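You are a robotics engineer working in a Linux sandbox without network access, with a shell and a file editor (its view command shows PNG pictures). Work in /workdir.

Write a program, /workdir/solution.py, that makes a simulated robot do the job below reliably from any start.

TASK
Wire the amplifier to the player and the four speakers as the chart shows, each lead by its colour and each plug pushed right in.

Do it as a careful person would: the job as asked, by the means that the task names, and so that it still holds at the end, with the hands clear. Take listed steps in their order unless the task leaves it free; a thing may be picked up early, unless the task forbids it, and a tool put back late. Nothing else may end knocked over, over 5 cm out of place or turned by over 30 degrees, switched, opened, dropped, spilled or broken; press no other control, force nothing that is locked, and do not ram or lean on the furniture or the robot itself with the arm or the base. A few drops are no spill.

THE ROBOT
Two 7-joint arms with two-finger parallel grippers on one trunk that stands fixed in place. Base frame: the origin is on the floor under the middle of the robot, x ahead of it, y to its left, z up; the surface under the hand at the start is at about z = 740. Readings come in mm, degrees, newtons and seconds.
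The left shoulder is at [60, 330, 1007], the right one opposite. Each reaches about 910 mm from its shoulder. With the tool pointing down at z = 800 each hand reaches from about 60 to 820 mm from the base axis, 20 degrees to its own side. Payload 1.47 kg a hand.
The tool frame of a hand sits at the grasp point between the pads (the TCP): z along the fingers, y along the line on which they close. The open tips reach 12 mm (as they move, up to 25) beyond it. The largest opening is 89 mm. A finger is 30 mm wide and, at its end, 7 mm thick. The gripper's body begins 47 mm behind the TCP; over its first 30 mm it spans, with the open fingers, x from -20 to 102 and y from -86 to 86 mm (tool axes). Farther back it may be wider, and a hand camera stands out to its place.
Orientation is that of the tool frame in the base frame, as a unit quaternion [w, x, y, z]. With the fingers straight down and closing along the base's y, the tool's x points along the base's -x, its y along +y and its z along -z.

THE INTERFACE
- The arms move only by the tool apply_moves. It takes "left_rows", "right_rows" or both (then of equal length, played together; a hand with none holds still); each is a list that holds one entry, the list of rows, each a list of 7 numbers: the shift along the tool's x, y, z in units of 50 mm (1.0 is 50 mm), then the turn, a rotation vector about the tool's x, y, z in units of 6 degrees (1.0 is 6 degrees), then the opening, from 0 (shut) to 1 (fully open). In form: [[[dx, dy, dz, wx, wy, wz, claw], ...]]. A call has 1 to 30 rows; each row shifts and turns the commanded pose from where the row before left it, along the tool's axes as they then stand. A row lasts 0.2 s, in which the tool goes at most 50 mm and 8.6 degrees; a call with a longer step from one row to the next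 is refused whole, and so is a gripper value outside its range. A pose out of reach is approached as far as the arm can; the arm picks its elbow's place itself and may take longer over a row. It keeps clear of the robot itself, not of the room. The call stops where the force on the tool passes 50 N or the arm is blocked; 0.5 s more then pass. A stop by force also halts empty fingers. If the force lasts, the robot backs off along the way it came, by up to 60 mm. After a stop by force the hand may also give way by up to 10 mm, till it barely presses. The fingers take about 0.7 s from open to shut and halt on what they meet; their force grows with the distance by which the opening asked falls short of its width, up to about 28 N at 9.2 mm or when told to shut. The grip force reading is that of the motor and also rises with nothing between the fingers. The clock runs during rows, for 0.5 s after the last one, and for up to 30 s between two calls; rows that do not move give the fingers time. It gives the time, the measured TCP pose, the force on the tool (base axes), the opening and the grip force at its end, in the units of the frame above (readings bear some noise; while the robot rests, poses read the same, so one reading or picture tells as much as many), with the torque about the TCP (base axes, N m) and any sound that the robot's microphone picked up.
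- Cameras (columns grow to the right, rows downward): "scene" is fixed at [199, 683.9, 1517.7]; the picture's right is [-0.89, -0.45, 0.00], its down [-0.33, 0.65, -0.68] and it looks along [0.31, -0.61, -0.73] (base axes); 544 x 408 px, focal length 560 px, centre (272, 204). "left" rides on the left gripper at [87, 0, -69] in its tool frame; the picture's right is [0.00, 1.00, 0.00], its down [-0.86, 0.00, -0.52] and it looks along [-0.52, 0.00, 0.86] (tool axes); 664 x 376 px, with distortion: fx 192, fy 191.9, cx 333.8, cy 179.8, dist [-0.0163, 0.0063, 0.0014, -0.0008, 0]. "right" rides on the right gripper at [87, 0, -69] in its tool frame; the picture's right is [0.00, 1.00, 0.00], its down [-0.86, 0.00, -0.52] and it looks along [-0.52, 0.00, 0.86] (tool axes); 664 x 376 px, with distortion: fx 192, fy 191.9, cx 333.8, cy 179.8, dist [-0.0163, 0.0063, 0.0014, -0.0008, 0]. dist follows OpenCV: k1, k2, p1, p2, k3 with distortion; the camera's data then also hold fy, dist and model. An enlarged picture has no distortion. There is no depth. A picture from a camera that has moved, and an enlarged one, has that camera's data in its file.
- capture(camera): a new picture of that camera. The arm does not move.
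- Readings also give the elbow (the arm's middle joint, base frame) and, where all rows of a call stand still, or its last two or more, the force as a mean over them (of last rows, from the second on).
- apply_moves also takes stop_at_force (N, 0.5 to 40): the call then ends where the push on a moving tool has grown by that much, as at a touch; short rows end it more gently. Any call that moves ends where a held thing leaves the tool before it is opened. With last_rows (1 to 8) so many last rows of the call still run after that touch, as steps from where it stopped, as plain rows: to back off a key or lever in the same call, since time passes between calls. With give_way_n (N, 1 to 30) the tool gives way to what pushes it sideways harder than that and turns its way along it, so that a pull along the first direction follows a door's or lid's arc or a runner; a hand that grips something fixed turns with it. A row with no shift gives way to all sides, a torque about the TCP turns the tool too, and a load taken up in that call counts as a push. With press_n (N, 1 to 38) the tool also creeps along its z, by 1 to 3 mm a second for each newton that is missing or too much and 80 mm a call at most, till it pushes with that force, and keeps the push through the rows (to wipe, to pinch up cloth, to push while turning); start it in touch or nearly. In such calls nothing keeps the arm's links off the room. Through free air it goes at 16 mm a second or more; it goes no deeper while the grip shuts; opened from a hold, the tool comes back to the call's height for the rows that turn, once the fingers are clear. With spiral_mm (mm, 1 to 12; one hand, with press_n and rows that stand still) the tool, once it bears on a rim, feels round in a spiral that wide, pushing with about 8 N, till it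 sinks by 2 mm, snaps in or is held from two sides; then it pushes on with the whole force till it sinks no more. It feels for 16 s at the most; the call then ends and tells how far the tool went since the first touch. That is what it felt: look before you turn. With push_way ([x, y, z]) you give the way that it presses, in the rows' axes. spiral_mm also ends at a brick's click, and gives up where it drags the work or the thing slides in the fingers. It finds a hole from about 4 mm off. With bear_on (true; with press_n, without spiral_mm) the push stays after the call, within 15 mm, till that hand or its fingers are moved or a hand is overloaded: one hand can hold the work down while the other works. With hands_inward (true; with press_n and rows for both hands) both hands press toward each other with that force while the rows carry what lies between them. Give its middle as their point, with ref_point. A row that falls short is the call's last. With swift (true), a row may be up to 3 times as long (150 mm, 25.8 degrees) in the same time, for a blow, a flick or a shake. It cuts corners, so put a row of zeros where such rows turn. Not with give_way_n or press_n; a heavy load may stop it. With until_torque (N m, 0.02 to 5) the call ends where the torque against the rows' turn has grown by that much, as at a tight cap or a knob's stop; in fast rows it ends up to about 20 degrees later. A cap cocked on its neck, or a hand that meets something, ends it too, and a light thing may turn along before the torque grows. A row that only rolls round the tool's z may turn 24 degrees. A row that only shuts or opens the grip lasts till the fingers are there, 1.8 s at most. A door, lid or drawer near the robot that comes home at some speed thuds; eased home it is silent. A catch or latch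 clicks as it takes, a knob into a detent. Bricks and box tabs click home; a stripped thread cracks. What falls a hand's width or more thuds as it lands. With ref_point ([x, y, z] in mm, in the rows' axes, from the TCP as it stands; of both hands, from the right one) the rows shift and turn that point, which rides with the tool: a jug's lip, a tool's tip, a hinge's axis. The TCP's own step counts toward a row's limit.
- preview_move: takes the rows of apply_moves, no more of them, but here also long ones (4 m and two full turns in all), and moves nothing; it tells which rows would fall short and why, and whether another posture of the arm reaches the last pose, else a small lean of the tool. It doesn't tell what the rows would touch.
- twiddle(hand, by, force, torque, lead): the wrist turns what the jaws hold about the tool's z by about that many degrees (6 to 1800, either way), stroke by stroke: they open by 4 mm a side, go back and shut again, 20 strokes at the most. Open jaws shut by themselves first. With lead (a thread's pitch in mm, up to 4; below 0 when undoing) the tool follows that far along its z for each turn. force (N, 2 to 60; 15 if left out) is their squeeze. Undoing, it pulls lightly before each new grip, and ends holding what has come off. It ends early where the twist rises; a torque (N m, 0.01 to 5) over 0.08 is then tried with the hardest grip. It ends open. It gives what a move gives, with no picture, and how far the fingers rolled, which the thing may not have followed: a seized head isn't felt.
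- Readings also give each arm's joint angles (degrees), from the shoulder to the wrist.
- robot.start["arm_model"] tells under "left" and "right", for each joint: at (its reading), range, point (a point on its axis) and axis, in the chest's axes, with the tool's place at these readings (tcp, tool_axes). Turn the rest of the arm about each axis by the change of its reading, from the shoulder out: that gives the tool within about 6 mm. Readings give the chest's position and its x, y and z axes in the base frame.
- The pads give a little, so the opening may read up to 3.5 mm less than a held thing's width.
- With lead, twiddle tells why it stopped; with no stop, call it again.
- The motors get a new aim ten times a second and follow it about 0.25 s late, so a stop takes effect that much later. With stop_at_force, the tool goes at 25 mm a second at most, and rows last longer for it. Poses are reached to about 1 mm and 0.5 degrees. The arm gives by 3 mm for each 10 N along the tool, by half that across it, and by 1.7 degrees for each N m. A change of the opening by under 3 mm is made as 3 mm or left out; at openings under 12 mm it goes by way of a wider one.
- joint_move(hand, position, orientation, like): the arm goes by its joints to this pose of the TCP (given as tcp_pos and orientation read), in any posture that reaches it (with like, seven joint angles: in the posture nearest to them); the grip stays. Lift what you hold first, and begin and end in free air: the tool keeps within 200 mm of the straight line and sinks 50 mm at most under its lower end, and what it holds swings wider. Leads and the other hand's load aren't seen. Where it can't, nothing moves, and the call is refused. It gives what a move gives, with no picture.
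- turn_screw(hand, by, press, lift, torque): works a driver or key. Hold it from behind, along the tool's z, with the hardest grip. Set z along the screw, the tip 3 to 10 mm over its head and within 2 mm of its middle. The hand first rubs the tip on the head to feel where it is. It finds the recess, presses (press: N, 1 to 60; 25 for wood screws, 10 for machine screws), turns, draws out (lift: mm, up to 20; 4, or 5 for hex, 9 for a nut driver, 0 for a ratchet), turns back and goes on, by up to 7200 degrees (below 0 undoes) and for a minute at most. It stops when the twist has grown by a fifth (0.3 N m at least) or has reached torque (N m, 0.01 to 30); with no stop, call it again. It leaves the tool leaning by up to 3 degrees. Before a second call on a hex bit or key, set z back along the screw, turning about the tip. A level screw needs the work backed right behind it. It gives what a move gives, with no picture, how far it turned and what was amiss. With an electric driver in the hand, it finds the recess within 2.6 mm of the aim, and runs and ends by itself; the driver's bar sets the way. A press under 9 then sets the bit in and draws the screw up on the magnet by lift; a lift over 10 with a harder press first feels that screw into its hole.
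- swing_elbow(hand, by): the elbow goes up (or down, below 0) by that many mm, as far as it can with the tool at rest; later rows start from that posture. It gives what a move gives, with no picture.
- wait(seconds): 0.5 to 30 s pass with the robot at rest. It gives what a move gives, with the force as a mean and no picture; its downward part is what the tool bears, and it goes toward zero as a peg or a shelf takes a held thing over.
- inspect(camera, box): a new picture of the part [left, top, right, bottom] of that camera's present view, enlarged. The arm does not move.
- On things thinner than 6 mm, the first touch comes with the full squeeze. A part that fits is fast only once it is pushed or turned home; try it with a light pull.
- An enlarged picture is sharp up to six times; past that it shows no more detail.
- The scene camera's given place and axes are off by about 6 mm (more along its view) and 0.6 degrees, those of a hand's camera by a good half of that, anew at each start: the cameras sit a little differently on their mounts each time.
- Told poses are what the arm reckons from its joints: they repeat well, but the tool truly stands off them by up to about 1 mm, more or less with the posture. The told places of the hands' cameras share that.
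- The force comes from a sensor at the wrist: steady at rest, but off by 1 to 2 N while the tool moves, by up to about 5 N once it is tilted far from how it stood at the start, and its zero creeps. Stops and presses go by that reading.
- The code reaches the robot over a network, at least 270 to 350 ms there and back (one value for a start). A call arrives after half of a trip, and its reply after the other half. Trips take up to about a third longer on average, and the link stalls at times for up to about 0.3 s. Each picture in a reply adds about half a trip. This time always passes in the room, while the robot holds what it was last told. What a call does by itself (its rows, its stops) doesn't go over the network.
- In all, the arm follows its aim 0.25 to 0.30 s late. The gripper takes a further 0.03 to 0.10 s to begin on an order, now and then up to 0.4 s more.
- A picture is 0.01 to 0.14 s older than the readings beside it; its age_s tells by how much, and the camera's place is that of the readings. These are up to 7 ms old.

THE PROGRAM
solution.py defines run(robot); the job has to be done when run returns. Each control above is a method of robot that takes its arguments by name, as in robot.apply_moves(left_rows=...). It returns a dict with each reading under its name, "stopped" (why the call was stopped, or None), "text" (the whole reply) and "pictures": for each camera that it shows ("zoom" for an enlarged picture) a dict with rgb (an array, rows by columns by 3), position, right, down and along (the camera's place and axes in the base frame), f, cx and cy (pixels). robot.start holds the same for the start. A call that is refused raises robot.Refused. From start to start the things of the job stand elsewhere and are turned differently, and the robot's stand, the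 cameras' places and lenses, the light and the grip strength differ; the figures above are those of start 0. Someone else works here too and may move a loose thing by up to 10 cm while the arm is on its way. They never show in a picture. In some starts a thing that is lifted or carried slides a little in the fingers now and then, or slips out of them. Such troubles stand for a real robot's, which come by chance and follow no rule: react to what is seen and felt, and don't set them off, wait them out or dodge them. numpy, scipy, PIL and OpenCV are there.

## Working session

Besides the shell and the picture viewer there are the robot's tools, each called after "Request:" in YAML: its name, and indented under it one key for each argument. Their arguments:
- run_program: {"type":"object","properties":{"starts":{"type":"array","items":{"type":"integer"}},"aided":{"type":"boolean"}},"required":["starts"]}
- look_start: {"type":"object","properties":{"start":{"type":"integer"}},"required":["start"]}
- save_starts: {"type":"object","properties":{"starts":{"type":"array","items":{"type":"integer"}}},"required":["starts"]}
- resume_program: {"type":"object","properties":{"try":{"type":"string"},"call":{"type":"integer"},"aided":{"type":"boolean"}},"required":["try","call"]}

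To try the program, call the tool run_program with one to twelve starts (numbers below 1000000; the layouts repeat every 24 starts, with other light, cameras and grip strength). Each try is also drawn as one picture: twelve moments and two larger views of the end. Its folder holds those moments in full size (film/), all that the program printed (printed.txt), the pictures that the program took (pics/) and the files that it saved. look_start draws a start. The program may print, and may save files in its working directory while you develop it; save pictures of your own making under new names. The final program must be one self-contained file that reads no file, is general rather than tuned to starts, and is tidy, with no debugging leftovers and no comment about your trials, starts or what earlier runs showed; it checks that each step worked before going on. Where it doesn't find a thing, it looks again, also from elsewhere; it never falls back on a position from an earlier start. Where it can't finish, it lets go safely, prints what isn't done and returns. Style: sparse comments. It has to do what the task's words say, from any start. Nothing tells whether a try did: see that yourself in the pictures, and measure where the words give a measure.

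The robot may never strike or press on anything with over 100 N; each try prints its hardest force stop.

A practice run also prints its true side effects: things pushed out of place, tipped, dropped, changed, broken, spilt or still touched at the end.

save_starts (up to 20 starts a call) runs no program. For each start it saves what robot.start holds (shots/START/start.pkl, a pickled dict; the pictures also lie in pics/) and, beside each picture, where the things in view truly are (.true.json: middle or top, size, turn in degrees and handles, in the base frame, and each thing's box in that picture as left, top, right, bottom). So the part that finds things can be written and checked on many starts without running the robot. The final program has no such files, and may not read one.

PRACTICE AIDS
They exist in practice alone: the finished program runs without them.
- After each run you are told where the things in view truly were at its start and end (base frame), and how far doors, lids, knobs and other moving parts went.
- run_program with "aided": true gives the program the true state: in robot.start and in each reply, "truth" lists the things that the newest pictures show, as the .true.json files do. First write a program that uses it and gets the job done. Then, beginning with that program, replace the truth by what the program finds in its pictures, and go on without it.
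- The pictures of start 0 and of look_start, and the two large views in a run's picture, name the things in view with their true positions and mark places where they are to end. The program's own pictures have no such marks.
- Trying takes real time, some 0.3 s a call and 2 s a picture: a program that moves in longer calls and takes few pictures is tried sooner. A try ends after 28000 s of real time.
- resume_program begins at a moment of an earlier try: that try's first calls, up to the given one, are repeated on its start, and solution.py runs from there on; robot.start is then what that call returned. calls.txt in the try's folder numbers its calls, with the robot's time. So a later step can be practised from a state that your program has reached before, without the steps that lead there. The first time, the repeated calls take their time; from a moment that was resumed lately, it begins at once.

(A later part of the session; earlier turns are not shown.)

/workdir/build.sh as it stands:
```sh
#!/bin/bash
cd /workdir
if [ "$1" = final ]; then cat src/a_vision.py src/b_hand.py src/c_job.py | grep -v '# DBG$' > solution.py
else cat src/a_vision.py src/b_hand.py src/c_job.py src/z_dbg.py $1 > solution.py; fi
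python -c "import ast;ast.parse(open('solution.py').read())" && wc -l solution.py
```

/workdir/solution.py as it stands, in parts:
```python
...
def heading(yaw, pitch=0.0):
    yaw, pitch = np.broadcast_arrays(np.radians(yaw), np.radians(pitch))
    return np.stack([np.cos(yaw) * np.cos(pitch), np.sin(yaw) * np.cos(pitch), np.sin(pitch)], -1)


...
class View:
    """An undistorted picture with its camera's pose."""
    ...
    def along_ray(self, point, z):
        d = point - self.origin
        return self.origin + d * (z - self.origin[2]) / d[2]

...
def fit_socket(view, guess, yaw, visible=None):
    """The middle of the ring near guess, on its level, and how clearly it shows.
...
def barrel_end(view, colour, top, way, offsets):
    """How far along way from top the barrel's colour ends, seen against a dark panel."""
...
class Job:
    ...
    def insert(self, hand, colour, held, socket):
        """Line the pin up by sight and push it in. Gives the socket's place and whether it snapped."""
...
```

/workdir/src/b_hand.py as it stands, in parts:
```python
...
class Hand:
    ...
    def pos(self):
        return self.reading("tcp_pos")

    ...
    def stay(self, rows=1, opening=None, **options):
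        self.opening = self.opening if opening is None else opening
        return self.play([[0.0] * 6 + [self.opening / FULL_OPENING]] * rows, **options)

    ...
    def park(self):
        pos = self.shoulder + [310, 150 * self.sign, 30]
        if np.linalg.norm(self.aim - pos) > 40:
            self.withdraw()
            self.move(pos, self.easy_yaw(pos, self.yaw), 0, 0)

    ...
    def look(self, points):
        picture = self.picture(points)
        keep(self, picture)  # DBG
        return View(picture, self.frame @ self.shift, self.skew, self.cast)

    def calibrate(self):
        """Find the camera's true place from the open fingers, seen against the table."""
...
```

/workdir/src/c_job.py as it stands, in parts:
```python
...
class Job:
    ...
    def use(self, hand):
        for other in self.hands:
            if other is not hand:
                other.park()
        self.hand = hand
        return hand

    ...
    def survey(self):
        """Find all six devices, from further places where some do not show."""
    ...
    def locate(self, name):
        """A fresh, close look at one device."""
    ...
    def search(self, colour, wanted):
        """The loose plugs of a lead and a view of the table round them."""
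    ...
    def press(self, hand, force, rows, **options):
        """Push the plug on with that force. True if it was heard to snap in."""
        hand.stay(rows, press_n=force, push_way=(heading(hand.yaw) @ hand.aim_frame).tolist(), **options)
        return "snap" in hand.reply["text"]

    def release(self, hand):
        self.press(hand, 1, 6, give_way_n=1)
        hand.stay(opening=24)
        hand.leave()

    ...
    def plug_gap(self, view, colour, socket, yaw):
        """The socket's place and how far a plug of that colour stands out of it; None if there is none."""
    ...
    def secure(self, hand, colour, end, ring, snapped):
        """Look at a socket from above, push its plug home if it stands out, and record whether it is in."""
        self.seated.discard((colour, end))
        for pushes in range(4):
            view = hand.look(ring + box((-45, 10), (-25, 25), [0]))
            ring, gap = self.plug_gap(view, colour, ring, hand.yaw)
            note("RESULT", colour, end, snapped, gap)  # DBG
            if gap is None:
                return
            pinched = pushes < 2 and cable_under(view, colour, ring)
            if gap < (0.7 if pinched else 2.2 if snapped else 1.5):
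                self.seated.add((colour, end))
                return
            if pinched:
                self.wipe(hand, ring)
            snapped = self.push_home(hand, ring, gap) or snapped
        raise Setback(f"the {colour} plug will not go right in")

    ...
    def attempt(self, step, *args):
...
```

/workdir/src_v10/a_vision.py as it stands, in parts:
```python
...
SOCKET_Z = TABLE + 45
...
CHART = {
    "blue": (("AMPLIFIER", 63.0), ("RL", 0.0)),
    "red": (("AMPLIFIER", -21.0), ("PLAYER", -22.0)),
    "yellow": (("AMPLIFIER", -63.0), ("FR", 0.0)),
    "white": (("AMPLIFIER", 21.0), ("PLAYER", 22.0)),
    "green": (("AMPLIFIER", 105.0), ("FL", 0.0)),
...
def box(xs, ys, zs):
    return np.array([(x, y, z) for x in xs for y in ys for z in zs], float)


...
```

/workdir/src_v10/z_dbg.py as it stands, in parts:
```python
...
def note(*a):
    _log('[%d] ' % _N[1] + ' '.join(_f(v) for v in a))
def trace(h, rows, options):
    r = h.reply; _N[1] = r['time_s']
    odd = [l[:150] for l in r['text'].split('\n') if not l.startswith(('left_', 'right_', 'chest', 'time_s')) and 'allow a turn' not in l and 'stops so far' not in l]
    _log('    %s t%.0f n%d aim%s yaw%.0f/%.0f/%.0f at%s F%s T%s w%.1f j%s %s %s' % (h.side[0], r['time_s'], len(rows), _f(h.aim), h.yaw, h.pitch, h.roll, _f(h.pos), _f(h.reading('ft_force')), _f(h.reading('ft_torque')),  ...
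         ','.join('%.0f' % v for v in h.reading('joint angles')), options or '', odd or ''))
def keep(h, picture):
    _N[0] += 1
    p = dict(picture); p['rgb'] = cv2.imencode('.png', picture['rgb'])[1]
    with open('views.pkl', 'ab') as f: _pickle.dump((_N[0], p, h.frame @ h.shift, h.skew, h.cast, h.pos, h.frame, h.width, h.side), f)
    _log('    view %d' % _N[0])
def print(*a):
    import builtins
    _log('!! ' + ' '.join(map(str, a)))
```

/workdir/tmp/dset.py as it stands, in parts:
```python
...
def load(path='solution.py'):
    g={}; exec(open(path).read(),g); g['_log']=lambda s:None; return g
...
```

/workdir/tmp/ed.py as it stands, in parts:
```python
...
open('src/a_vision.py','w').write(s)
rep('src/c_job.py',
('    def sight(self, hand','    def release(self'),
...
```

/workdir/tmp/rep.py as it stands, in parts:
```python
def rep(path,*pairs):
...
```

View /workdir/tmp/fin0.png

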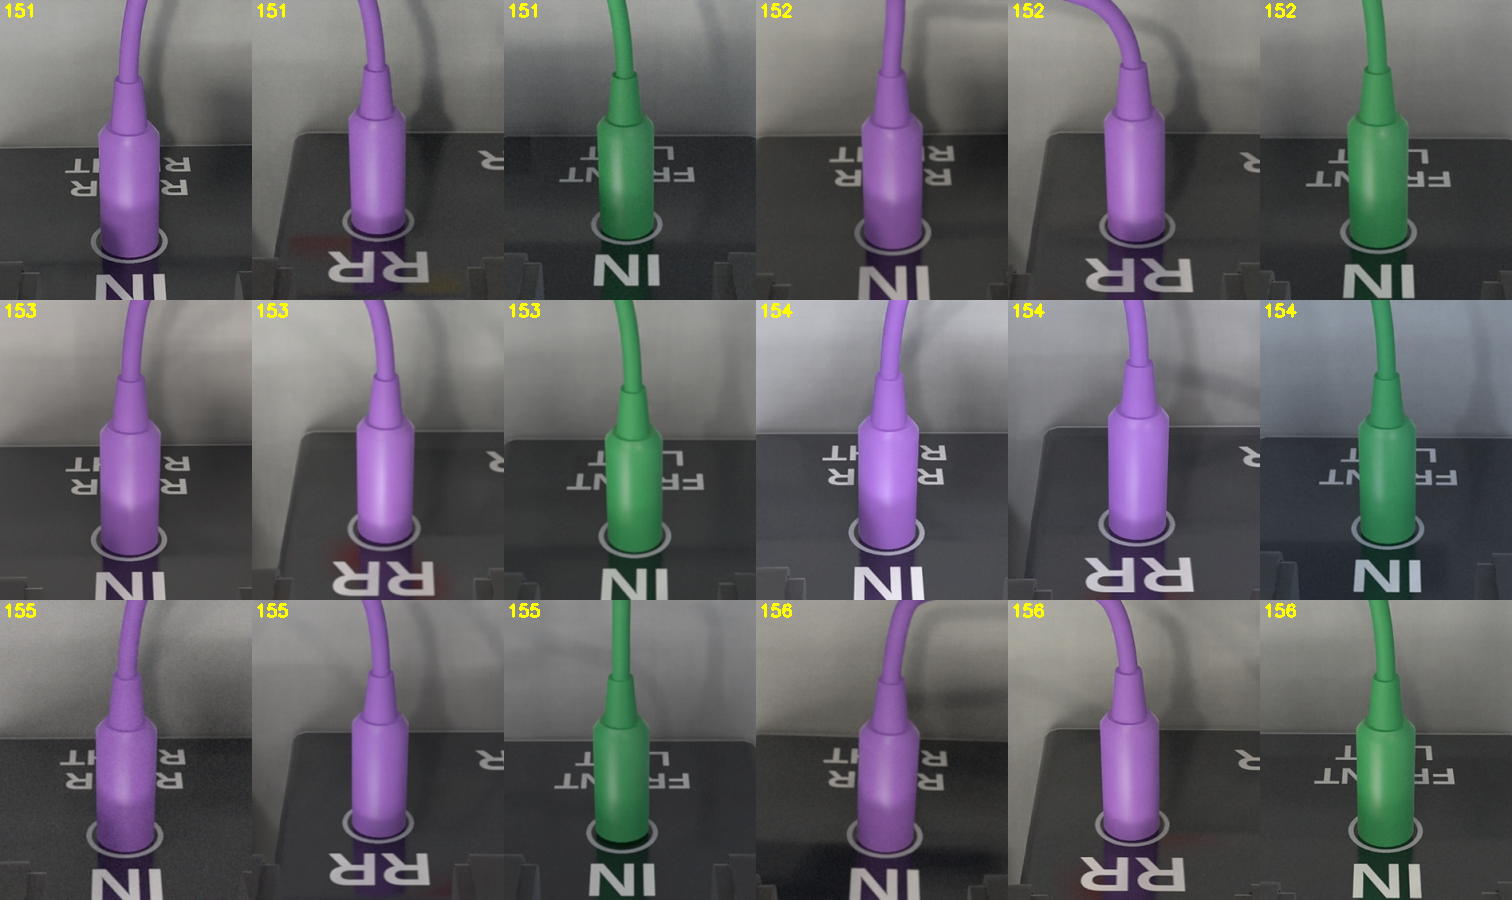

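View /workdir/tmp/fin1.png

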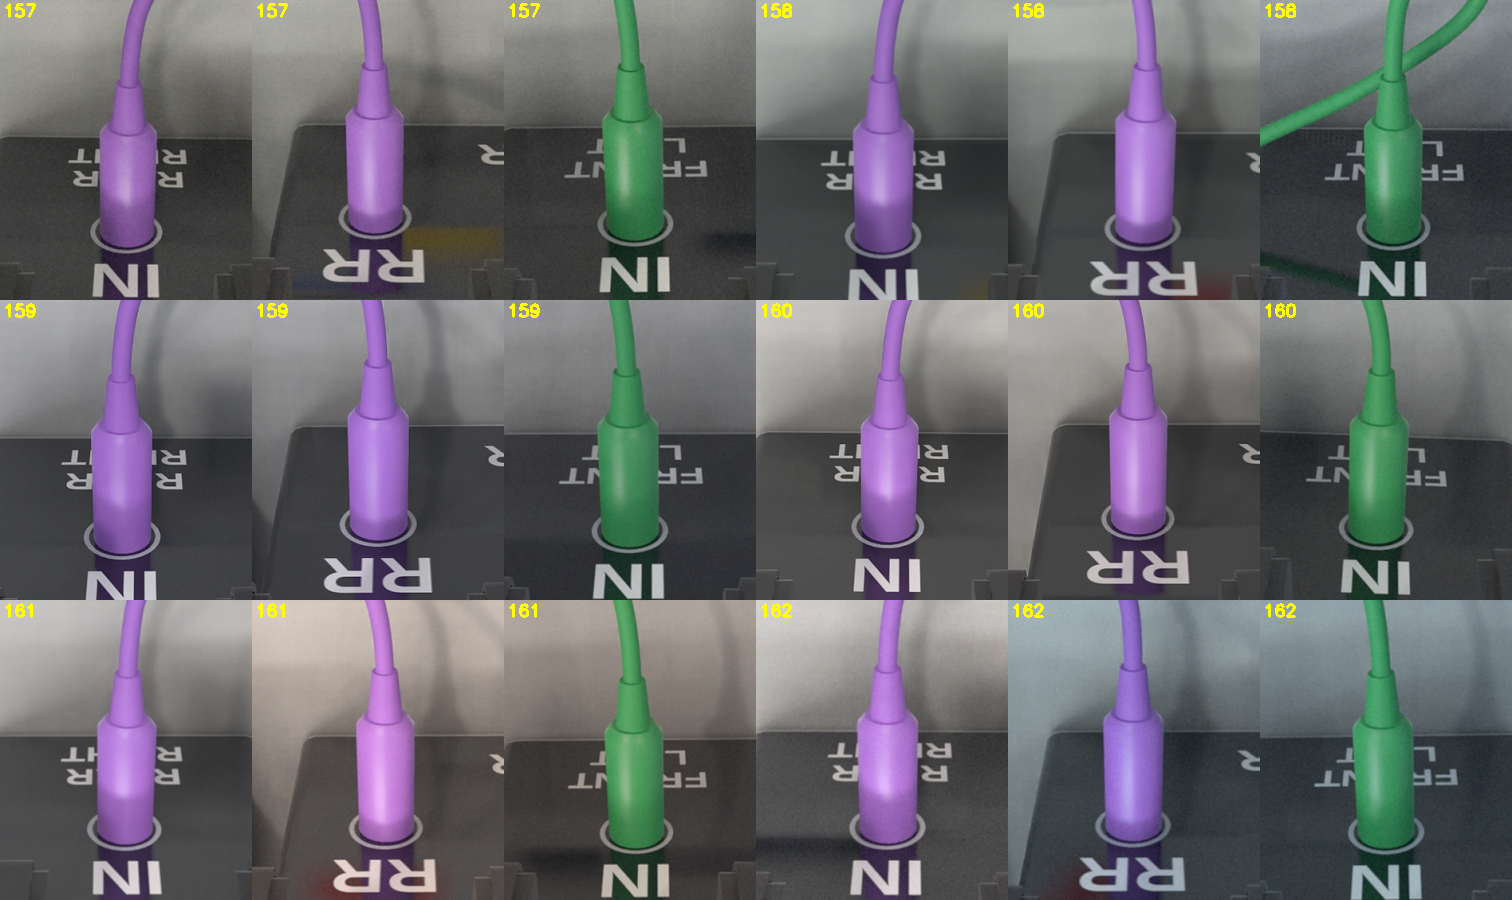

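```bash
cd /workdir && cat runs/044_start155/pics/$(ls runs/044_start155/pics | grep json | sort -n | tail -1); echo; cat > tmp/gaps.py <<'E'
import glob,sys,json,cv2,numpy as np
sys.path.insert(0,'/workdir')
import solution as S
order=['purple','yellow','red','white','purple','yellow','red','white','blue','green','blue','green']
for r in sorted(glob.glob('runs/%s_*'%sys.argv[1])):
    ps=sorted(glob.glob(r+'/pics/*_zoom.png'),key=lambda p:int(p.split('/')[-1].split('_')[0]))[-12:]
    out=[]
    for p,c in zip(ps,order):
        j=json.load(open(p[:-3]+'json')); j=j.get('camera',j) if isinstance(j.get('camera'),dict) else j
        pic={k:(np.array(j[k]) if isinstance(j[k],list) else j[k]) for k in ('position','right','down','along','f','cx','cy')}
        pic['rgb']=cv2.imread(p)[:,:,::-1]
        v=S.View(pic)
        h,w=v.grey.shape
        d=v.axes@np.array([(w/2-v.centre[0])/v.f,(h*0.77-v.centre[1])/v.f,1])
        g=v.along_ray(v.origin+d,S.SOCKET_Z)
        ring,q=S.fit_socket(v,g,0)
        end,clear=S.barrel_end(v,c,ring+S.RADIUS*S.UP,S.heading(0),np.arange(-16,3,0.1))
        out.append('%s%5.1f%s'%(c[0],-end,'' if q>0.25 and clear>0.2 else '?'))
    print(r[-3:],' '.join(out))
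E
python tmp/gaps.py 044; grep -h "RESULT" runs/043_*/log.txt | awk '{print $(NF-1),$NF}' | sort | uniq -c | sort -k2,2 -k3,3n
```

```text
{"position": [469.4, 519.9, 946.1], "right": [0.0012, 1.0, 0.0008], "down": [0.857, -0.0014, 0.5152], "along": [0.5152, 0.0, -0.857], "f": 1144.6, "cx": 336.4, "cy": 208.3, "age_s": 0.032}
151 p  0.3 y  0.3 r  0.3 w  0.5 p -0.1 y -0.2 r -0.1 w  0.0 b  0.0 g  0.1 b -0.1 g -0.2
152 p  0.2 y  0.2 r  0.2 w  0.4 p  0.4 y  0.3 r  0.2 w  0.4 b  0.3 g  0.3 b  0.3 g  0.3
153 p  0.3 y  0.3 r  0.3 w  0.3 p -0.2 y -0.3 r -0.3 w -0.2 b -0.2 g -0.3 b -0.3 g -0.2
154 p  0.2 y  0.2 r  0.2 w  0.3 p  0.4 y  0.3 r -0.4 w -0.1 b -0.2 g  0.0 b -0.1 g -0.1
155 p  0.3 y  0.2 r  0.3 w -0.1 p -0.2 y -0.3 r -0.3 w -0.1 b -0.2 g -0.3 b -0.2 g  0.9
156 p  0.1 y  0.2 r  0.3 w  0.3 p  0.3 y  0.3 r  0.3 w  0.4 b  0.3 g  0.3 b  0.3 g  0.2
157 p -0.2 y -0.2 r -0.4 w -0.2 p -0.3 y  0.2 r  0.4 w  0.3 b  0.3 g  0.3 b  0.2 g  0.3
158 p  0.3 y  0.3 r  0.3 w  0.4 p  0.5 y  0.3 r  0.2 w  0.3 b  0.2 g  0.2 b  0.2 g  0.2
159 p  0.3 y  0.2 r  0.3 w  0.4 p  0.3 y  0.3 r  0.3 w  0.5 b  0.3 g  0.2 b  0.2 g  0.1
160 p -0.3 y -0.2 r -0.2 w -0.1 p -0.4 y -0.2 r -0.2 w -0.1 b -0.1 g -0.3 b -0.2 g -0.1
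161 p -0.1 y -0.2 r -0.2 w -0.1 p -0.2 y -0.3 r -0.1 w -0.2 b -0.2 g -0.4 b -0.4 g -0.3
162 p  0.3 y  0.2 r  0.2 w  0.3 p  0.4 y  0.3 r  0.3 w  0.3 b  0.3 g  0.3 b  0.3 g  0.3
     33 False None
      1 False 1.00
      1 True -0.60
     10 True -0.40
     52 True -0.20
      2 True None
    117 True 0.00
     98 True 0.20
     36 True 0.40
      5 True 0.60
      1 True 0.80
      6 True 1.00
      2 True 1.20
      3 True 1.40
      1 True 1.60
```

```bash
cd /workdir && for f in runs/0{33,37,43}_*/log.txt; do grep -H "RESULT" $f | awk '$(NF-1)=="True" && $NF!="None" && $NF>=0.8' | sed 's/runs\///; s/\/log.txt//' ; done
```

```text
033_start120:[1114] RESULT blue (RL,0.00) True 0.80
033_start124:[512] RESULT red (AMPLIFIER,-21.0) True 1.20
033_start124:[1429] RESULT red (AMPLIFIER,-21.0) True 0.80
037_start135:[1977] RESULT red (AMPLIFIER,-21.0) True 1.00
043_start143:[388] RESULT blue (AMPLIFIER,63.0) True 1.00
043_start143:[1558] RESULT blue (AMPLIFIER,63.0) True 1.00
043_start144:[673] RESULT white (AMPLIFIER,21.0) True 1.60
043_start144:[730] RESULT white (PLAYER,22.0) True 1.40
043_start144:[1049] RESULT white (PLAYER,22.0) True 1.40
043_start144:[1141] RESULT white (PLAYER,22.0) True 1.20
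043_start144:[1155] RESULT white (AMPLIFIER,21.0) True 1.00
043_start145:[388] RESULT blue (AMPLIFIER,63.0) True 1.40
043_start145:[1521] RESULT blue (AMPLIFIER,63.0) True 1.20
043_start148:[1713] RESULT green (AMPLIFIER,105.0) True 1.00
043_start148:[2071] RESULT green (AMPLIFIER,105.0) True 1.00
043_start148:[3150] RESULT green (AMPLIFIER,105.0) True 0.80
043_start148:[3515] RESULT green (AMPLIFIER,105.0) True 1.00
```

```bash
cd /workdir && cat tmp/lg.sh; tmp/lg.sh 043_start144 640 735 250 | grep -v "view\|row" | tail -48
```

```text
#!/bin/bash
# lg.sh run t0 t1
awk -v a=$2 -v b=$3 '{ if (match($0,/^    [lr] t[0-9]+/)) t=substr($2,2)+0; if (t>=a && t<=b) print }' /workdir/runs/$1/log.txt | grep -v "^    row" | sed "s/ j[-0-9,]* / /; s/ aim([^)]*)//; s/'stop_at_force'/saf/; s/, 'push_way': \[-1, 0, 0\]//; s/the force on the tool changed by as much as was asked.*/FORCE/" | cut -c1-${4:-230}
    r t654 n15 yaw0/0/0 at(426.6,160.9,835.5) F(0.40,0.30,0.10) T(-0.04,0.04,-0.02) w12.0 {saf: 3.5} 
    r t656 n7 yaw0/0/0 at(433.8,160.4,804.9) F(0.40,-0.40,0.00) T(0.06,0.04,-0.02) w12.0 {saf: 3.5} 
[656] sight (-2.33,-1.06,0.00) 0.50 slip -0.80 0.72
[656] droop 0.00
    r t658 n2 yaw0/0/0 at(442.5,160.3,806.3) F(0.30,0.10,-0.10) T(-0.01,0.02,-0.01) w12.0  
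    r t661 n10 yaw0/0/0 at(455.9,160.0,805.9) F(-9.8,-6.5,2.00) T(-0.15,0.22,-0.25) w12.0 {'press_n': 10, 'push_way': [-0.9999986871298656, -0.0010889238670258215, -0.0011999930652723506]} 
[660] depth 9.2
    r t663 n9 yaw0/-0/-0 at(460.1,158.4,805.7) F(-15.5,-0.30,-2.30) T(-0.02,0.48,-0.07) w12.0 {'press_n': 20, 'push_way': [-0.9999678575071217, -4.7913849978350155e-05, -0.008017584229672303], 'give_way_n': 1.5, 'ref_point': [-11.308783516655192, -0.
[663] depth 13.7 0.36
    r t665 n6 yaw2/0/1 at(459.6,158.5,805.1) F(-3.4,0.00,-0.30) T(-0.02,0.23,-0.11) w12.0 {'press_n': 1, 'push_way': [-0.9999802460205081, -9.985157214662602e-05, 0.006284711483210115], 'give_way_n': 1} 
    r t667 n1 yaw2/2/1 at(462.3,157.4,806.1) F(0.60,0.00,-0.10) T(0.00,0.09,-0.01) w23.7  
    r t671 n15 yaw2/2/1 at(462.0,157.5,879.6) F(0.80,0.20,0.00) T(-0.03,0.12,-0.01) w23.7 {saf: 2.5} 
    r t673 n1 yaw2/2/1 at(462.1,157.5,879.2) F(0.30,0.00,0.00) T(0.00,0.03,-0.01) w88.8  
[673] stirred 0.17
[673] gap white 1.60 0.57 1.00 ring (0.18,-0.07,0.00) 0.51
[673] RESULT white (AMPLIFIER,21.0) True 1.60
    r t676 n5 yaw0/22/0 at(395.7,73.9,1058.9) F(1.10,0.50,-0.60) T(-0.10,0.08,-0.03) w88.8  
    r t679 n5 yaw0/-10/0 at(365.8,172.3,959.2) F(0.70,-0.30,0.90) T(0.05,0.08,-0.04) w88.8  
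[679] search white (((298.1,126.0),-114.0,0.96))
    r t682 n6 yaw0/15/0 at(441.6,-65.7,970.3) F(0.70,0.60,-0.50) T(-0.10,0.06,-0.02) w88.8  
[682] locate PLAYER (485.3,-63.7,0.40) 0.87
[682] grip 0.00 right (-114.0,0.00,0,12,0,23) (direct) z0.00
    r t687 n17 yaw-114/0/0 at(213.2,143.2,876.5) F(0.50,-0.40,0.40) T(0.06,0.06,-0.01) w30.4  
    r t689 n3 yaw-114/0/0 at(270.8,64.8,877.3) F(0.30,0.20,0.00) T(-0.03,0.02,-0.02) w30.4  
[689] measure white (298.1,126.0,746.0) (300.1,127.0,746.0) ((301.3,128.5,745.6),-108.9,-2.38,0.78)
[689] grip 0.00 right (-108.6,0.00,0,12,0,23) (direct) z0.00
    r t692 n2 yaw-109/0/0 at(304.9,140.3,877.4) F(0.40,0.10,0.30) T(-0.02,0.05,-0.01) w23.7  
    r t696 n18 yaw-109/0/0 at(305.2,139.4,789.6) F(0.40,-0.30,0.20) T(0.05,0.05,-0.01) w23.7 {saf: 5} 
    r t699 n8 yaw-109/0/0 at(305.3,139.9,767.3) F(0.50,0.00,0.30) T(0.00,0.07,-0.01) w23.7 {saf: 4} 
    r t700 n1 yaw-109/0/0 at(305.5,139.7,767.2) F(0.40,-0.50,0.50) T(0.07,0.05,-0.01) w11.3  
[700] held (-12.2,-0.00,21.2) 11.3
    r t704 n14 yaw-109/0/0 at(305.2,139.8,836.1) F(0.90,-0.20,0.10) T(0.02,0.12,-0.02) w11.3 {saf: 3.5} 
    r t711 n44 yaw0/0/0 at(386.1,15.6,835.7) F(0.50,0.30,0.30) T(-0.03,0.06,-0.02) w11.3 {saf: 3.5} 
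    r t715 n44 yaw0/0/0 at(424.1,-41.9,835.6) F(0.30,0.20,0.10) T(-0.02,0.04,-0.02) w11.3 {saf: 3.5} 
    r t717 n7 yaw0/0/0 at(431.5,-41.3,805.6) F(0.20,0.00,-0.20) T(0.01,0.03,-0.02) w11.3 {saf: 3.5} 
[717] sight (-0.87,0.37,0.00) 0.53 slip -1.00 0.73
[717] droop 0.00
    r t719 n3 yaw0/0/0 at(442.8,-42.1,807.1) F(0.50,0.30,0.10) T(-0.04,0.07,-0.02) w11.3  
    r t722 n10 yaw0/0/0 at(459.2,-41.7,806.7) F(-7.0,-2.10,3.1) T(-0.05,0.15,-0.11) w11.3 {'press_n': 10, 'push_way': [-0.9999999538750812, -0.0003037265797390992, 0.0]} ['heard: snap']
[721] depth 12.9
    r t724 n6 yaw0/-0/-0 at(459.2,-42.2,806.7) F(-2.60,-0.10,0.20) T(-0.03,0.12,-0.04) w11.3 {'press_n': 1, 'push_way': [-0.9999679375701217, -1.5759209187081004e-05, -0.008007720237658092], 'give_way_n': 1} 
    r t725 n1 yaw1/-0/0 at(459.7,-42.2,807.0) F(0.60,-0.20,0.40) T(0.03,0.09,-0.02) w23.9  
    r t729 n15 yaw1/-0/0 at(460.5,-42.5,878.9) F(0.50,0.00,0.40) T(0.00,0.06,-0.02) w23.9 {saf: 2.5} 
    r t731 n1 yaw1/-0/0 at(460.4,-42.4,878.7) F(0.40,0.10,0.30) T(-0.02,0.05,-0.02) w88.8  
[730] stirred 0.16
[730] gap white 1.40 0.57 1.00 ring (0.17,-0.13,0.00) 0.49
[730] RESULT white (PLAYER,22.0) True 1.40
    r t734 n6 yaw0/22/0 at(396.8,74.6,1060.4) F(0.80,0.80,-0.80) T(-0.13,0.06,-0.05) w88.8  
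```

```bash
cd /workdir && for r in 043_start143:388 043_start145:388 043_start148:1713; do n=${r%:*}; t=${r#*:}; echo == $r; tmp/lg.sh $n $((t-26)) $t 330 | grep -v "view\|row" | sed 's/ j[-0-9,]* / /; s/push_way.: \[[^]]*\]//' | tail -12; done; for d in 024 026 027 033 037 043; do echo $d $(cat runs/${d}_*/log.txt | grep RESULT | awk '$(NF-1)=="True" && $NF!="None"{n++; if($NF>=0.8)k++} END{print k+0"/"n}'); done
```

```text
== 043_start143:388
[362] droop 0.00
    l t365 n2 yaw360/0/0 at(540.5,200.4,806.4) F(0.10,0.30,-0.10) T(-0.03,0.00,-0.01) w11.2  
    l t368 n10 yaw360/0/0 at(548.4,200.4,805.1) F(-11.0,0.30,2.80) T(-0.06,0.05,-0.01) w11.2 {'press_n': 10, '} 
[367] depth 3.7
    l t369 n1 yaw360/-0/-0 at(544.5,200.8,806.3) F(-0.20,0.20,-0.20) T(-0.04,-0.03,-0.01) w11.2  
[374] spiral 8.2 -5.8
    l t377 n7 yaw360/-13/-0 at(557.0,201.0,808.1) F(-1.80,0.60,2.00) T(-0.07,-0.06,0.03) w11.2 {saf: 8} 
    l t380 n9 yaw360/-13/-0 at(565.7,201.1,807.0) F(-15.1,0.50,-0.90) T(-0.09,0.19,0.01) w11.2 {'press_n': 20, ', 'give_way_n': 1.5, 'ref_point': [-12.265331108467409, 0.0, 21.09323766344189]} ['heard: snap']
[379] depth 14.9 -13.7
    l t382 n6 yaw360/-14/-0 at(565.3,201.2,806.6) F(-1.50,0.50,-1.90) T(-0.13,0.00,0.02) w11.2 {'press_n': 1, ', 'give_way_n': 1} 
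    l t383 n1 yaw360/-13/-0 at(565.7,201.4,806.8) F(0.30,0.20,-0.60) T(-0.04,0.06,0.00) w24.1  
    l t387 n15 yaw360/-13/-0 at(565.2,201.5,877.8) F(-0.10,0.20,-0.40) T(-0.05,-0.02,0.01) w24.1 {saf: 2.5} 
== 043_start145:388
    l t370 n14 yaw360/0/0 at(426.9,197.4,834.6) F(-0.60,0.00,0.00) T(0.03,-0.10,-0.02) w11.2 {saf: 3.5} 
    l t372 n7 yaw360/0/0 at(434.5,197.2,805.6) F(-0.50,0.40,0.70) T(-0.04,-0.07,-0.02) w11.2 {saf: 3.5} 
[372] sight (-1.71,-2.12,0.00) 0.58 slip 0.40 0.84
[372] droop 0.00
    l t374 n2 yaw360/0/0 at(442.0,195.4,805.6) F(-0.50,-0.20,0.20) T(0.04,-0.08,-0.02) w11.2  
    l t377 n10 yaw360/0/0 at(454.6,195.2,805.3) F(-10.2,0.40,4.3) T(0.01,-0.07,-0.01) w11.2 {'press_n': 10, '} 
[377] depth 8.2
    l t380 n9 yaw360/-0/0 at(459.3,195.2,804.8) F(-14.3,0.90,-1.50) T(0.01,0.24,0.00) w11.2 {'press_n': 20, ', 'give_way_n': 1.5, 'ref_point': [-11.838299521428313, 0.0, 20.404565619985252]} ['heard: snap']
[379] depth 12.7 -0.92
    l t382 n6 yaw360/-1/0 at(458.7,195.4,804.4) F(-1.40,1.50,-0.90) T(0.01,0.07,0.04) w11.2 {'press_n': 1, ', 'give_way_n': 1} 
    l t383 n1 yaw360/1/0 at(458.8,195.3,804.5) F(-0.30,0.00,0.60) T(0.03,-0.06,-0.02) w24.1  
    l t387 n15 yaw360/1/0 at(458.0,196.1,878.3) F(-0.90,0.00,0.20) T(0.03,-0.14,-0.01) w24.1 {saf: 2.5} 
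== 043_start148:1713
    l t1698 n3 yaw362/0/0 at(538.0,232.3,806.5) F(-0.30,0.70,0.00) T(-0.09,-0.05,0.00) w11.3  
    l t1701 n10 yaw362/0/0 at(554.8,233.0,805.9) F(-4.1,1.30,0.90) T(-0.11,0.06,0.01) w11.3 {'press_n': 10, '} 
[1701] depth 13.0
    l t1704 n9 yaw362/-0/0 at(561.1,233.9,806.4) F(-13.3,1.20,-0.70) T(-0.13,0.29,-0.03) w11.3 {'press_n': 20, ', 'give_way_n': 1.5, 'ref_point': [-11.594729437454518, -0.0, 20.771991783633293]} ['heard: snap']
[1704] depth 19.2 -0.69
    l t1706 n6 yaw361/-1/-0 at(560.6,233.8,805.9) F(-1.20,1.30,-1.60) T(-0.12,0.11,-0.02) w11.3 {'press_n': 1, ', 'give_way_n': 1} 
    l t1707 n1 yaw361/0/-0 at(560.7,233.8,806.0) F(0.10,0.60,0.00) T(-0.10,0.00,0.00) w23.9  
    l t1711 n15 yaw361/0/-0 at(559.7,233.8,878.2) F(-0.10,0.90,-0.30) T(-0.12,-0.03,-0.01) w23.9 {saf: 2.5} 
    l t1713 n1 yaw361/0/-0 at(559.8,234.0,878.2) F(-0.10,0.80,-0.20) T(-0.12,-0.02,-0.02) w88.8  
[1713] stirred 0.01
[1713] gap green 1.00 0.63 1.00 ring (6.6,1.11,0.00) 0.57
[1713] RESULT green (AMPLIFIER,105.0) True 1.00
024 10/287
026 10/308
027 13/299
033 3/297
037 1/307
043 13/332
```

```bash
cd /workdir && for f in runs/0[1-4]*_*/log.txt; do awk -v f=$f '/RESULT/{key=$3" "$4; t=substr($1,2)+0; if(key==pk && t-pt<70 && pg!="None" && pg>=0.7 && pg<3.2) print f, pt, key, ps, pg, "->", $(NF-1), $NF; pk=key; pt=t; pg=$NF; ps=$(NF-1)}' $f; done | sed 's/runs\///; s/\/log.txt//' | tail -40; echo; python - <<'E'
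import glob,re,collections
# gap after snap by the force at the end of the snapping call
rows=[]
for f in sorted(glob.glob('runs/0[2-4]*_*/log.txt')):
    last=None
    for l in open(f):
        if 'heard: snap' in l:
            m=re.search(r" F\(([-\d.]+),",l); p=re.search(r"'press_n': (\d+)",l)
            if m and p: last=(float(m[1]),int(p[1]),'spiral' in l)
        elif 'RESULT' in l and last:
            w=l.split()
            if w[-1]!='None' and w[-2]=='True': rows.append((*last,float(w[-1])))
            last=None
import numpy as np
for key in sorted({(r[1],r[2]) for r in rows}):
    s=[r for r in rows if (r[1],r[2])==key]
    g=np.array([r[3] for r in s]); F=-np.array([r[0] for r in s])
    print(key,len(s),'big',(g>=0.8).sum(),'F of big',np.round(F[g>=0.8],1),'F others pct',np.percentile(F[g<0.8],[1,10,50]).round(1) if (g<0.8).any() else '')
print(collections.Counter(round(r[3],1) for r in rows).most_common())
E
```

```text
024_start21 1510 green (AMPLIFIER,105.0) False 2.00 -> True 1.60
025_start21 1583 green (AMPLIFIER,105.0) False 1.20 -> False 1.40
025_start21 1608 green (AMPLIFIER,105.0) False 1.40 -> False -0.20

(10, False) 7 big 2 F of big [6.9 7. ] F others pct [6.2 6.3 6.5]
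(12, True) 8 big 1 F of big [0.6] F others pct [-0.2 -0.1  0.8]
(18, False) 2 big 0 F of big [] F others pct [18.3 18.4 18.6]
(20, False) 688 big 20 F of big [15.7 15.7 16.5 14.  14.9 15.6 16.2 15.2 16.1 16.4 16.3 14.4 14.6 11.9
 15.8 15.5 15.1 15.5 14.3 13.3] F others pct [13.9 17.3 19.6]
(26, False) 286 big 1 F of big [18.2] F others pct [17.7 23.4 24.9]
(28, False) 8 big 1 F of big [28.5] F others pct [25.5 25.9 26.8]
(37, False) 3 big 0 F of big [] F others pct [33.2 33.8 36.8]
[(0.0, 312), (0.2, 272), (-0.2, 207), (0.4, 69), (-0.4, 68), (-0.6, 21), (0.6, 20), (0.8, 8), (-0.8, 7), (1.0, 7), (1.2, 4), (1.4, 4), (1.6, 2), (-1.0, 1)]
```

```bash
cd /workdir && cat tmp/f_hook.py; echo ------; cat tmp/g_hook.py; grep -H "RESULT.*False 1.00" runs/043_*/log.txt; tail -42 runs/044_start155/calls.txt | cut -c1-100 | tr '\n' ';'; echo; awk '$2>640 && $2<668' runs/043_start144/calls.txt | tr '\n' ';'
```

```text
class _R:
    def __init__(self, robot):
        self.r = robot
        pics = {k: robot.capture(camera=k)['pictures'][k] for k in ('left', 'right')}
        self.start = dict(robot.wait(seconds=0.5), pictures=pics, arm_model={'left': {'point': [[60.0, 330.0, 0.0]]}, 'right': {'point': [[60.0, -330.0, 0.0]]}})
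    def __getattr__(self, k): return getattr(self.r, k)
def run(robot):
    if robot.start['time_s'] < 1: return Job(robot).run()
    global TIME_LIMIT
    TIME_LIMIT = robot.start['time_s'] + 450
    job = Job(_R(robot))
    for hand in job.hands[::-1]: job.use(hand).calibrate()
    job.survey()
    job.backed_at = {n: d.x for n, d in job.devices.items() if n == 'AMPLIFIER'}
    if robot.start['time_s'] < 1000:
        job.seated = {(c, e) for c in ('blue', 'red') for e in CHART[c]} | {('yellow', ('FR', 0.0))}
        job.wire('yellow')
    else:
        job.seated = {(c, e) for c in ('blue', 'red', 'yellow', 'white') for e in CHART[c]} | {('green', ('AMPLIFIER', 105.0))}
        job.attempt(job.review, 'green', ('FL', 0.0))
        job.wire('green')
    for h in job.hands: h.park()
    note("END", len(job.seated), 0)
------

class _R:
    def __init__(self, robot):
        self.r = robot
        pics = {k: robot.capture(camera=k)['pictures'][k] for k in ('left', 'right')}
        self.start = dict(robot.wait(seconds=0.5), pictures=pics, arm_model={'left': {'point': [[60.0, 330.0, 0.0]]}, 'right': {'point': [[60.0, -330.0, 0.0]]}})
    def __getattr__(self, k): return getattr(self.r, k)
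def run(robot):
    if robot.start['time_s'] < 1: return Job(robot).run()
    global TIME_LIMIT
    TIME_LIMIT = robot.start['time_s'] + 600
    job = Job(_R(robot))
    for hand in job.hands[::-1]: job.use(hand).calibrate()
    job.survey()
    job.backed_at = {n: d.x for n, d in job.devices.items() if n == 'AMPLIFIER'}
    job.seated = {(c, e) for c in ('blue', 'red') for e in CHART[c]} | {('yellow', ('FR', 0.0))}
    depths, whole = [6.0, 4.5, 7.5], job.insert
    def partial_insert(hand, colour, held, socket):
        if not depths or job.effort.fumbles: return whole(hand, colour, held, socket)
        ring, tip, droop = job.sight(hand, colour, held, socket)
        way = heading(hand.yaw)
        hand.go(hand.aim + ring - 4 * way - (hand.pos + tool_frame(hand.yaw, droop) @ tip), pitch=droop, step=5)
        hand.move(hand.aim + (4 + depths.pop(0)) * way, step=1, stop_at_force=9)
        hand.stay(opening=24); hand.leave()
        return ring, False
    job.insert = partial_insert
    job.wire('yellow'); job.wire('white')
    for h in job.hands: h.park()
    note("END", len(job.seated), 0)
runs/043_start144/log.txt:[1126] RESULT white (AMPLIFIER,21.0) False 1.00
543 1101.9 s apply_moves;544 1104.0 s apply_moves;545 1105.2 s apply_moves;546 1109.0 s apply_moves;547 1109.2 s inspect;548 1110.8 s apply_moves;549 1111.1 s inspect;550 1111.6 s inspect;551 1113.6 s apply_moves;552 1113.9 s inspect;553 1114.5 s inspect;554 1117.2 s apply_moves;555 1118.2 s apply_moves;556 1123.9 s joint_move;557 1125.8 s apply_moves;558 1126.1 s inspect;559 1128.5 s apply_moves;560 1128.8 s inspect;561 1131.2 s apply_moves;562 1131.5 s inspect;563 1135.1 s apply_moves;564 1138.9 s apply_moves;565 1139.2 s inspect;566 1141.4 s apply_moves;567 1141.7 s inspect;568 1143.0 s apply_moves;569 1143.3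 s inspect;570 1144.7 s apply_moves;571 1145.0 s inspect;572 1146.3 s apply_moves;573 1146.6 s inspect;574 1148.0 s apply_moves;575 1148.3 s inspect;576 1149.6 s apply_moves;577 1149.9 s inspect;578 1152.5 s apply_moves;579 1158.6 s joint_move;580 1160.8 s apply_moves;581 1161.0 s inspect;582 1162.7 s apply_moves;583 1163.0 s inspect;584 1165.2 s apply_moves;
291 642.3 s apply_moves;292 644.5 s apply_moves;293 646.0 s apply_moves;294 649.8 s apply_moves;295 653.8 s apply_moves;296 656.0 s apply_moves;297 656.3 s inspect;298 657.8 s apply_moves;299 660.6 s apply_moves;300 663.3 s apply_moves;301 665.4 s apply_moves;302 667.0 s apply_moves;
```

```bash
cd /workdir && python - <<'E'
import sys; sys.path.insert(0,'tmp')
from rep import rep
rep('src/c_job.py','''        hand.stay(rows, press_n=force, push_way=(heading(hand.yaw) @ hand.aim_frame).tolist(), **options)
        return "snap" in hand.reply["text"]
''','''        way = (heading(hand.yaw) @ hand.aim_frame).tolist()
        hand.stay(rows, press_n=force, push_way=way, **options)
        snapped = "snap" in hand.reply["text"]
        if snapped:
            # The snap comes a little before the plug bottoms out.
            hand.stay(6, press_n=np.clip(force, 18.0, 28.0).item(), push_way=way)
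        return snapped
''','''            if gap < (0.7 if pinched else 2.2 if snapped else 1.5):
''','''            if gap < (0.7 if pinched else 0.9 if pushes == 0 else 2.2 if snapped else 1.5):
''')
E
sed -i 's/press_n=np.clip(force, 18.0, 28.0).item()/press_n=min(max(force, 18), 28)/' src/c_job.py; grep -n "def press" -A 11 src/c_job.py
```

```text
614:    def press(self, hand, force, rows, **options):
615-        """Push the plug on with that force. True if it was heard to snap in."""
616-        way = (heading(hand.yaw) @ hand.aim_frame).tolist()
617-        hand.stay(rows, press_n=force, push_way=way, **options)
618-        snapped = "snap" in hand.reply["text"]
619-        if snapped:
620-            # The snap comes a little before the plug bottoms out.
621-            hand.stay(6, press_n=min(max(force, 18), 28), push_way=way)
622-        return snapped
623-
624-    def release(self, hand):
625-        self.press(hand, 1, 6, give_way_n=1)
```

```bash
cd /workdir && cat > tmp/h_hook.py <<'E'

class _R:
    def __init__(self, robot):
        self.r = robot
        pics = {k: robot.capture(camera=k)['pictures'][k] for k in ('left', 'right')}
        self.start = dict(robot.wait(seconds=0.5), pictures=pics, arm_model={'left': {'point': [[60.0, 330.0, 0.0]]}, 'right': {'point': [[60.0, -330.0, 0.0]]}})
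    def __getattr__(self, k): return getattr(self.r, k)
def run(robot):
    if robot.start['time_s'] < 1: return Job(robot).run()
    job = Job(_R(robot))
    if robot.start['time_s'] < 1000:
        hand = job.hand = min(job.hands, key=lambda h: h.pos[2])
        hand.opening = 0
        ring = np.array([487.0, hand.pos[1], SOCKET_Z])
        hand.stay(6, press_n=20, push_way=(heading(hand.yaw) @ hand.aim_frame).tolist())
        job.release(hand)
        job.plug_gap(hand.look(ring + box((-45, 10), (-25, 25), [0])), 'white', ring, hand.yaw)
    else:
        for hand in job.hands[::-1]: job.use(hand).calibrate()
        job.survey()
        job.backed_at = {n: d.x for n, d in job.devices.items() if n == 'AMPLIFIER'}
        job.seated = {(c, e) for c in CHART for e in CHART[c]}
        job.locate('FL')
        job.attempt(job.review, 'green', ('FL', 0.0))
        job.locate('FL')
    for h in job.hands: h.park()
    note("END", len(job.seated), 0)
E
./build.sh tmp/h_hook.py
```

```text
1717 solution.py
```

Request:
resume_program:
  try: "043_start144"
  call: 300

```text
start 144: the program ran to its end; ended at 683 s after 12 calls; force stops 0; side effects: none; picture: runs/045_start144/film.png
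truly, at the start (base frame, mm): white audio lead middle [344.0, 271.0, 743.0]; white jack plug middle [361.0, 181.0, 746.0], turned 170.0 degrees; white jack plug middle [320.0, 167.0, 746.0], turned -2.0 degrees; red audio lead middle [380.0, -115.0, 743.0]; red jack plug middle [420.0, -23.0, 746.0], turned -14.0 degrees; red jack plug middle [385.0, -15.0, 746.0], turned 167.0 degrees; green audio lead middle [307.0, 281.0, 744.0]; green jack plug middle [279.0, 187.0, 746.0], turned 154.0 degrees; green jack plug middle [247.0, 203.0, 746.0], turned 152.0 degrees; blue audio lead middle [388.0, 181.0, 743.0]; blue jack plug middle [387.0, 84.0, 746.0], turned 171.0 degrees; blue jack plug middle [351.0, 89.0, 746.0], turned -9.0 degrees; yellow audio lead middle [261.0, 5.0, 744.0]; yellow jack plug middle [273.0, 114.0, 746.0], turned -177.0 degrees; yellow jack plug middle [237.0, 114.0, 746.0], turned -1.0 degrees; purple audio lead middle [292.0, -102.0, 742.0]
truly, at the end (base frame, mm): white audio lead middle [373.0, 211.0, 754.0]; white jack plug middle [474.0, 158.0, 785.0], turned 120.0 degrees; white jack plug middle [300.0, 127.0, 746.0], turned 160.0 degrees; red audio lead middle [395.0, 14.0, 765.0]; red jack plug middle [474.0, -86.0, 785.0], turned -83.0 degrees; red jack plug middle [474.0, 117.0, 785.0], turned -89.0 degrees; green audio lead middle [300.0, 283.0, 743.0]; green jack plug middle [274.0, 186.0, 746.0], turned 158.0 degrees; green jack plug middle [248.0, 202.0, 746.0], turned 154.0 degrees; blue audio lead middle [385.0, 269.0, 768.0]; blue jack plug middle [474.0, 323.0, 785.0], turned -91.0 degrees; blue jack plug middle [474.0, 201.0, 785.0], turned -90.0 degrees; yellow audio lead middle [388.0, -54.0, 765.0]; yellow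 jack plug middle [474.0, -179.0, 785.0], turned -89.0 degrees; yellow jack plug middle [474.0, 75.0, 785.0], turned -89.0 degrees; purple audio lead middle [293.0, -102.0, 742.0]
```

Request:
resume_program:
  try: "044_start155"
  call: 584

```text
start 155: the program ran to its end; ended at 1250 s after 40 calls; force stops 0; side effects: none; picture: runs/046_start155/film.png
truly, at the start (base frame, mm): white audio lead middle [451.0, 398.0, 743.0]; white jack plug middle [442.0, 299.0, 746.0], turned -112.0 degrees; white jack plug middle [407.0, 308.0, 746.0], turned 164.0 degrees; red audio lead middle [478.0, 59.0, 747.0]; red jack plug middle [520.0, 149.0, 746.0], turned -16.0 degrees; red jack plug middle [485.0, 159.0, 746.0], turned 166.0 degrees; green audio lead middle [446.0, 287.0, 743.0]; green jack plug middle [415.0, 194.0, 746.0], turned 151.0 degrees; green jack plug middle [384.0, 211.0, 746.0], turned 151.0 degrees; blue audio lead middle [526.0, 358.0, 743.0]; blue jack plug middle [527.0, 258.0, 746.0], turned 159.0 degrees; blue jack plug middle [494.0, 271.0, 746.0], turned -21.0 degrees; yellow audio lead middle [469.0, -47.0, 742.0]; yellow jack plug middle [456.0, 65.0, 746.0], turned 16.0 degrees; yellow jack plug middle [421.0, 55.0, 746.0], turned -164.0 degrees; purple audio lead middle [367.0, -43.0, 742.0]
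truly, at the end (base frame, mm): white audio lead middle [496.0, 159.0, 770.0]; white jack plug middle [574.0, 256.0, 785.0], turned -90.0 degrees; white jack plug middle [574.0, 56.0, 785.0], turned -90.0 degrees; red audio lead middle [494.0, 112.0, 765.0]; red jack plug middle [574.0, 12.0, 785.0], turned 68.0 degrees; red jack plug middle [574.0, 214.0, 785.0], turned -89.0 degrees; green audio lead middle [516.0, 431.0, 771.0]; green jack plug middle [574.0, 515.0, 785.0], turned 90.0 degrees; green jack plug middle [574.0, 340.0, 785.0], turned -105.0 degrees; blue audio lead middle [514.0, 391.0, 788.0]; blue jack plug middle [574.0, 420.0, 785.0], turned 99.0 degrees; blue jack plug middle [574.0, 298.0, 785.0], turned 90.0 degrees; yellow audio lead middle [489.0, 46.0, 763.0]; yellow jack plug middle [574.0, -78.0, 785.0], turned -89.0 degrees; yellow jack plug middle [574.0, 172.0, 785.0], turned -89.0 degrees; purple audio lead middle [490.0, -27.0, 766.0]
```

```bash
cd /workdir; tmp/lg.sh 045_start144 0 9999 260 | sed 's/push_way.: \[[^]]*\]//' | grep -v view; echo; tmp/lg.sh 046_start155 1200 9999 260 | sed 's/push_way.: \[[^]]*\]//' | grep -v view
```

```text
    r t668 n6 yaw2/0/1 at(461.6,158.4,805.8) F(-20.1,-2.70,-1.00) T(-0.06,0.51,-0.16) w12.0 {'press_n': 20, '} 
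    r t670 n6 yaw2/0/1 at(460.9,157.4,805.3) F(-3.2,0.20,-0.20) T(0.00,0.24,-0.12) w12.0 {'press_n': 1, ', 'give_way_n': 1} 
    r t671 n1 yaw2/2/1 at(463.5,156.3,806.2) F(0.70,0.20,0.10) T(-0.03,0.10,-0.01) w23.7  
    r t675 n15 yaw2/2/1 at(463.0,156.1,878.0) F(0.70,0.20,0.10) T(-0.03,0.09,-0.01) w23.7 {saf: 2.5} 
    r t677 n1 yaw2/2/1 at(463.2,155.9,877.7) F(0.70,0.40,-0.30) T(-0.06,0.09,-0.01) w88.8  
[677] stirred 1.05
[677] gap white 0.20 0.48 1.00 ring (-4.5,-5.8,0.00) 0.41
    r t683 n15 yaw-18/0/0 at(369.7,-479.7,1036.2) F(0.70,0.00,-0.20) T(-0.01,0.09,-0.02) w88.8  
[682] END 0 0

    r t1202 n8 yaw0/22/0 at(409.6,-161.1,1029.5) F(0.70,1.10,1.90) T(-0.12,0.22,-0.05) w88.5  
[1201] survey PLAYER(585.2,36.0,0.98,0.85) RR(583.8,-183.8,0.74,0.91) FR(583.2,-76.1,-1.55,0.90)
    r t1207 n8 yaw-18/0/0 at(370.4,-478.3,1037.2) F(0.60,1.10,2.00) T(-0.13,0.11,0.01) w88.5  
    l t1210 n5 yaw13/15/0 at(539.4,517.4,970.1) F(0.20,0.00,-0.50) T(0.01,0.02,0.03) w88.5  
[1209] locate FL (583.5,518.2,-0.16) 0.95
    l t1212 n3 yaw13/0/0 at(420.4,517.0,970.2) F(1.20,-0.50,0.00) T(0.08,0.20,0.01) w88.5  
    l t1218 n0 yaw360/0/0 at(360.7,517.7,969.6) F(0.90,-0.20,-0.10) T(0.05,0.15,0.01) w88.5 JM 
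    l t1221 n5 yaw360/0/0 at(554.7,518.2,878.6) F(0.70,-0.30,0.00) T(0.07,0.11,0.00) w23.5  
[1220] gap green 1.00 0.58 1.00 ring (1.01,0.83,0.00) 0.48
[1220] RESULT green (FL,0.00) True 1.00
    l t1222 n1 yaw360/0/0 at(538.6,519.7,878.3) F(0.50,-0.30,-0.30) T(0.06,0.10,0.01) w23.5  
    l t1227 n15 yaw360/0/0 at(539.0,518.8,806.7) F(0.40,-0.10,-0.20) T(0.04,0.08,0.01) w23.5 {saf: 6} 
    l t1228 n1 yaw360/0/0 at(539.1,519.0,805.5) F(1.00,-0.20,0.10) T(-0.02,0.16,0.00) w6.0  
    l t1231 n9 yaw360/0/0 at(540.0,519.6,805.1) F(-17.9,-1.10,0.60) T(0.02,0.50,0.00) w6.0 {'press_n': 18, ', 'give_way_n': 1.5, 'ref_point': [0, 0, 21]} 
    l t1234 n9 yaw360/-1/-0 at(544.3,519.3,805.4) F(-27.1,-2.40,1.70) T(0.10,0.72,-0.02) w6.5 {'press_n': 28, ', 'give_way_n': 1.5, 'ref_point': [0, 0, 21]} 
    l t1236 n9 yaw360/-2/-0 at(545.1,519.0,805.8) F(-36.5,-1.10,-1.10) T(0.04,0.86,0.00) w6.5 {'press_n': 37, ', 'give_way_n': 1.5, 'ref_point': [0, 0, 21]} 
    l t1238 n6 yaw361/-3/-0 at(544.3,515.3,808.7) F(-2.20,-0.50,-1.40) T(0.08,0.21,-0.01) w6.8 {'press_n': 1, ', 'give_way_n': 1} 
    l t1240 n1 yaw360/-2/-0 at(545.7,515.5,809.5) F(0.60,-0.30,-0.10) T(0.06,0.12,0.01) w24.0  
    l t1243 n14 yaw360/-2/-0 at(545.5,515.3,878.6) F(0.70,-0.20,-0.10) T(0.04,0.13,0.00) w24.0 {saf: 2.5} 
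    l t1245 n1 yaw360/-2/-0 at(545.2,515.5,878.3) F(0.50,-0.20,0.20) T(0.06,0.11,0.00) w88.8  
[1245] stirred 0.00
[1245] gap green -0.20 0.40 1.00 ring (-0.40,-3.8,0.00) 0.47
[1245] RESULT green (FL,0.00) True -0.20
    l t1248 n3 yaw360/15/0 at(538.9,518.1,969.8) F(0.60,0.50,-0.40) T(-0.06,0.09,0.01) w88.8  
[1247] locate FL (584.0,515.6,-1.77) 0.95
    l t1250 n5 yaw360/0/0 at(370.5,480.4,1036.0) F(0.00,-0.10,0.00) T(0.04,0.04,0.02) w88.5  
[1249] END 12 0
```

```bash
cd /workdir && ./build.sh final && awk 'length>120{print FNR": "length}' solution.py; grep -c "note(\|trace(\|keep(\|_log\|DBG\|pickle\|truth" solution.py; diff final_v1.py solution.py; cp solution.py final_v2.py; cp -r src src_v11; md5sum solution.py
```

```text
1632 solution.py
0
1395,1396c1395,1401
<         hand.stay(rows, press_n=force, push_way=(heading(hand.yaw) @ hand.aim_frame).tolist(), **options)
<         return "snap" in hand.reply["text"]
---
>         way = (heading(hand.yaw) @ hand.aim_frame).tolist()
>         hand.stay(rows, press_n=force, push_way=way, **options)
>         snapped = "snap" in hand.reply["text"]
>         if snapped:
>             # The snap comes a little before the plug bottoms out.
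>             hand.stay(6, press_n=min(max(force, 18), 28), push_way=way)
>         return snapped
1487c1492
<             if gap < (0.7 if pinched else 2.2 if snapped else 1.5):
---
>             if gap < (0.7 if pinched else 0.9 if pushes == 0 else 2.2 if snapped else 1.5):
279964a99ad698b295face300ca8bb18  solution.py
```

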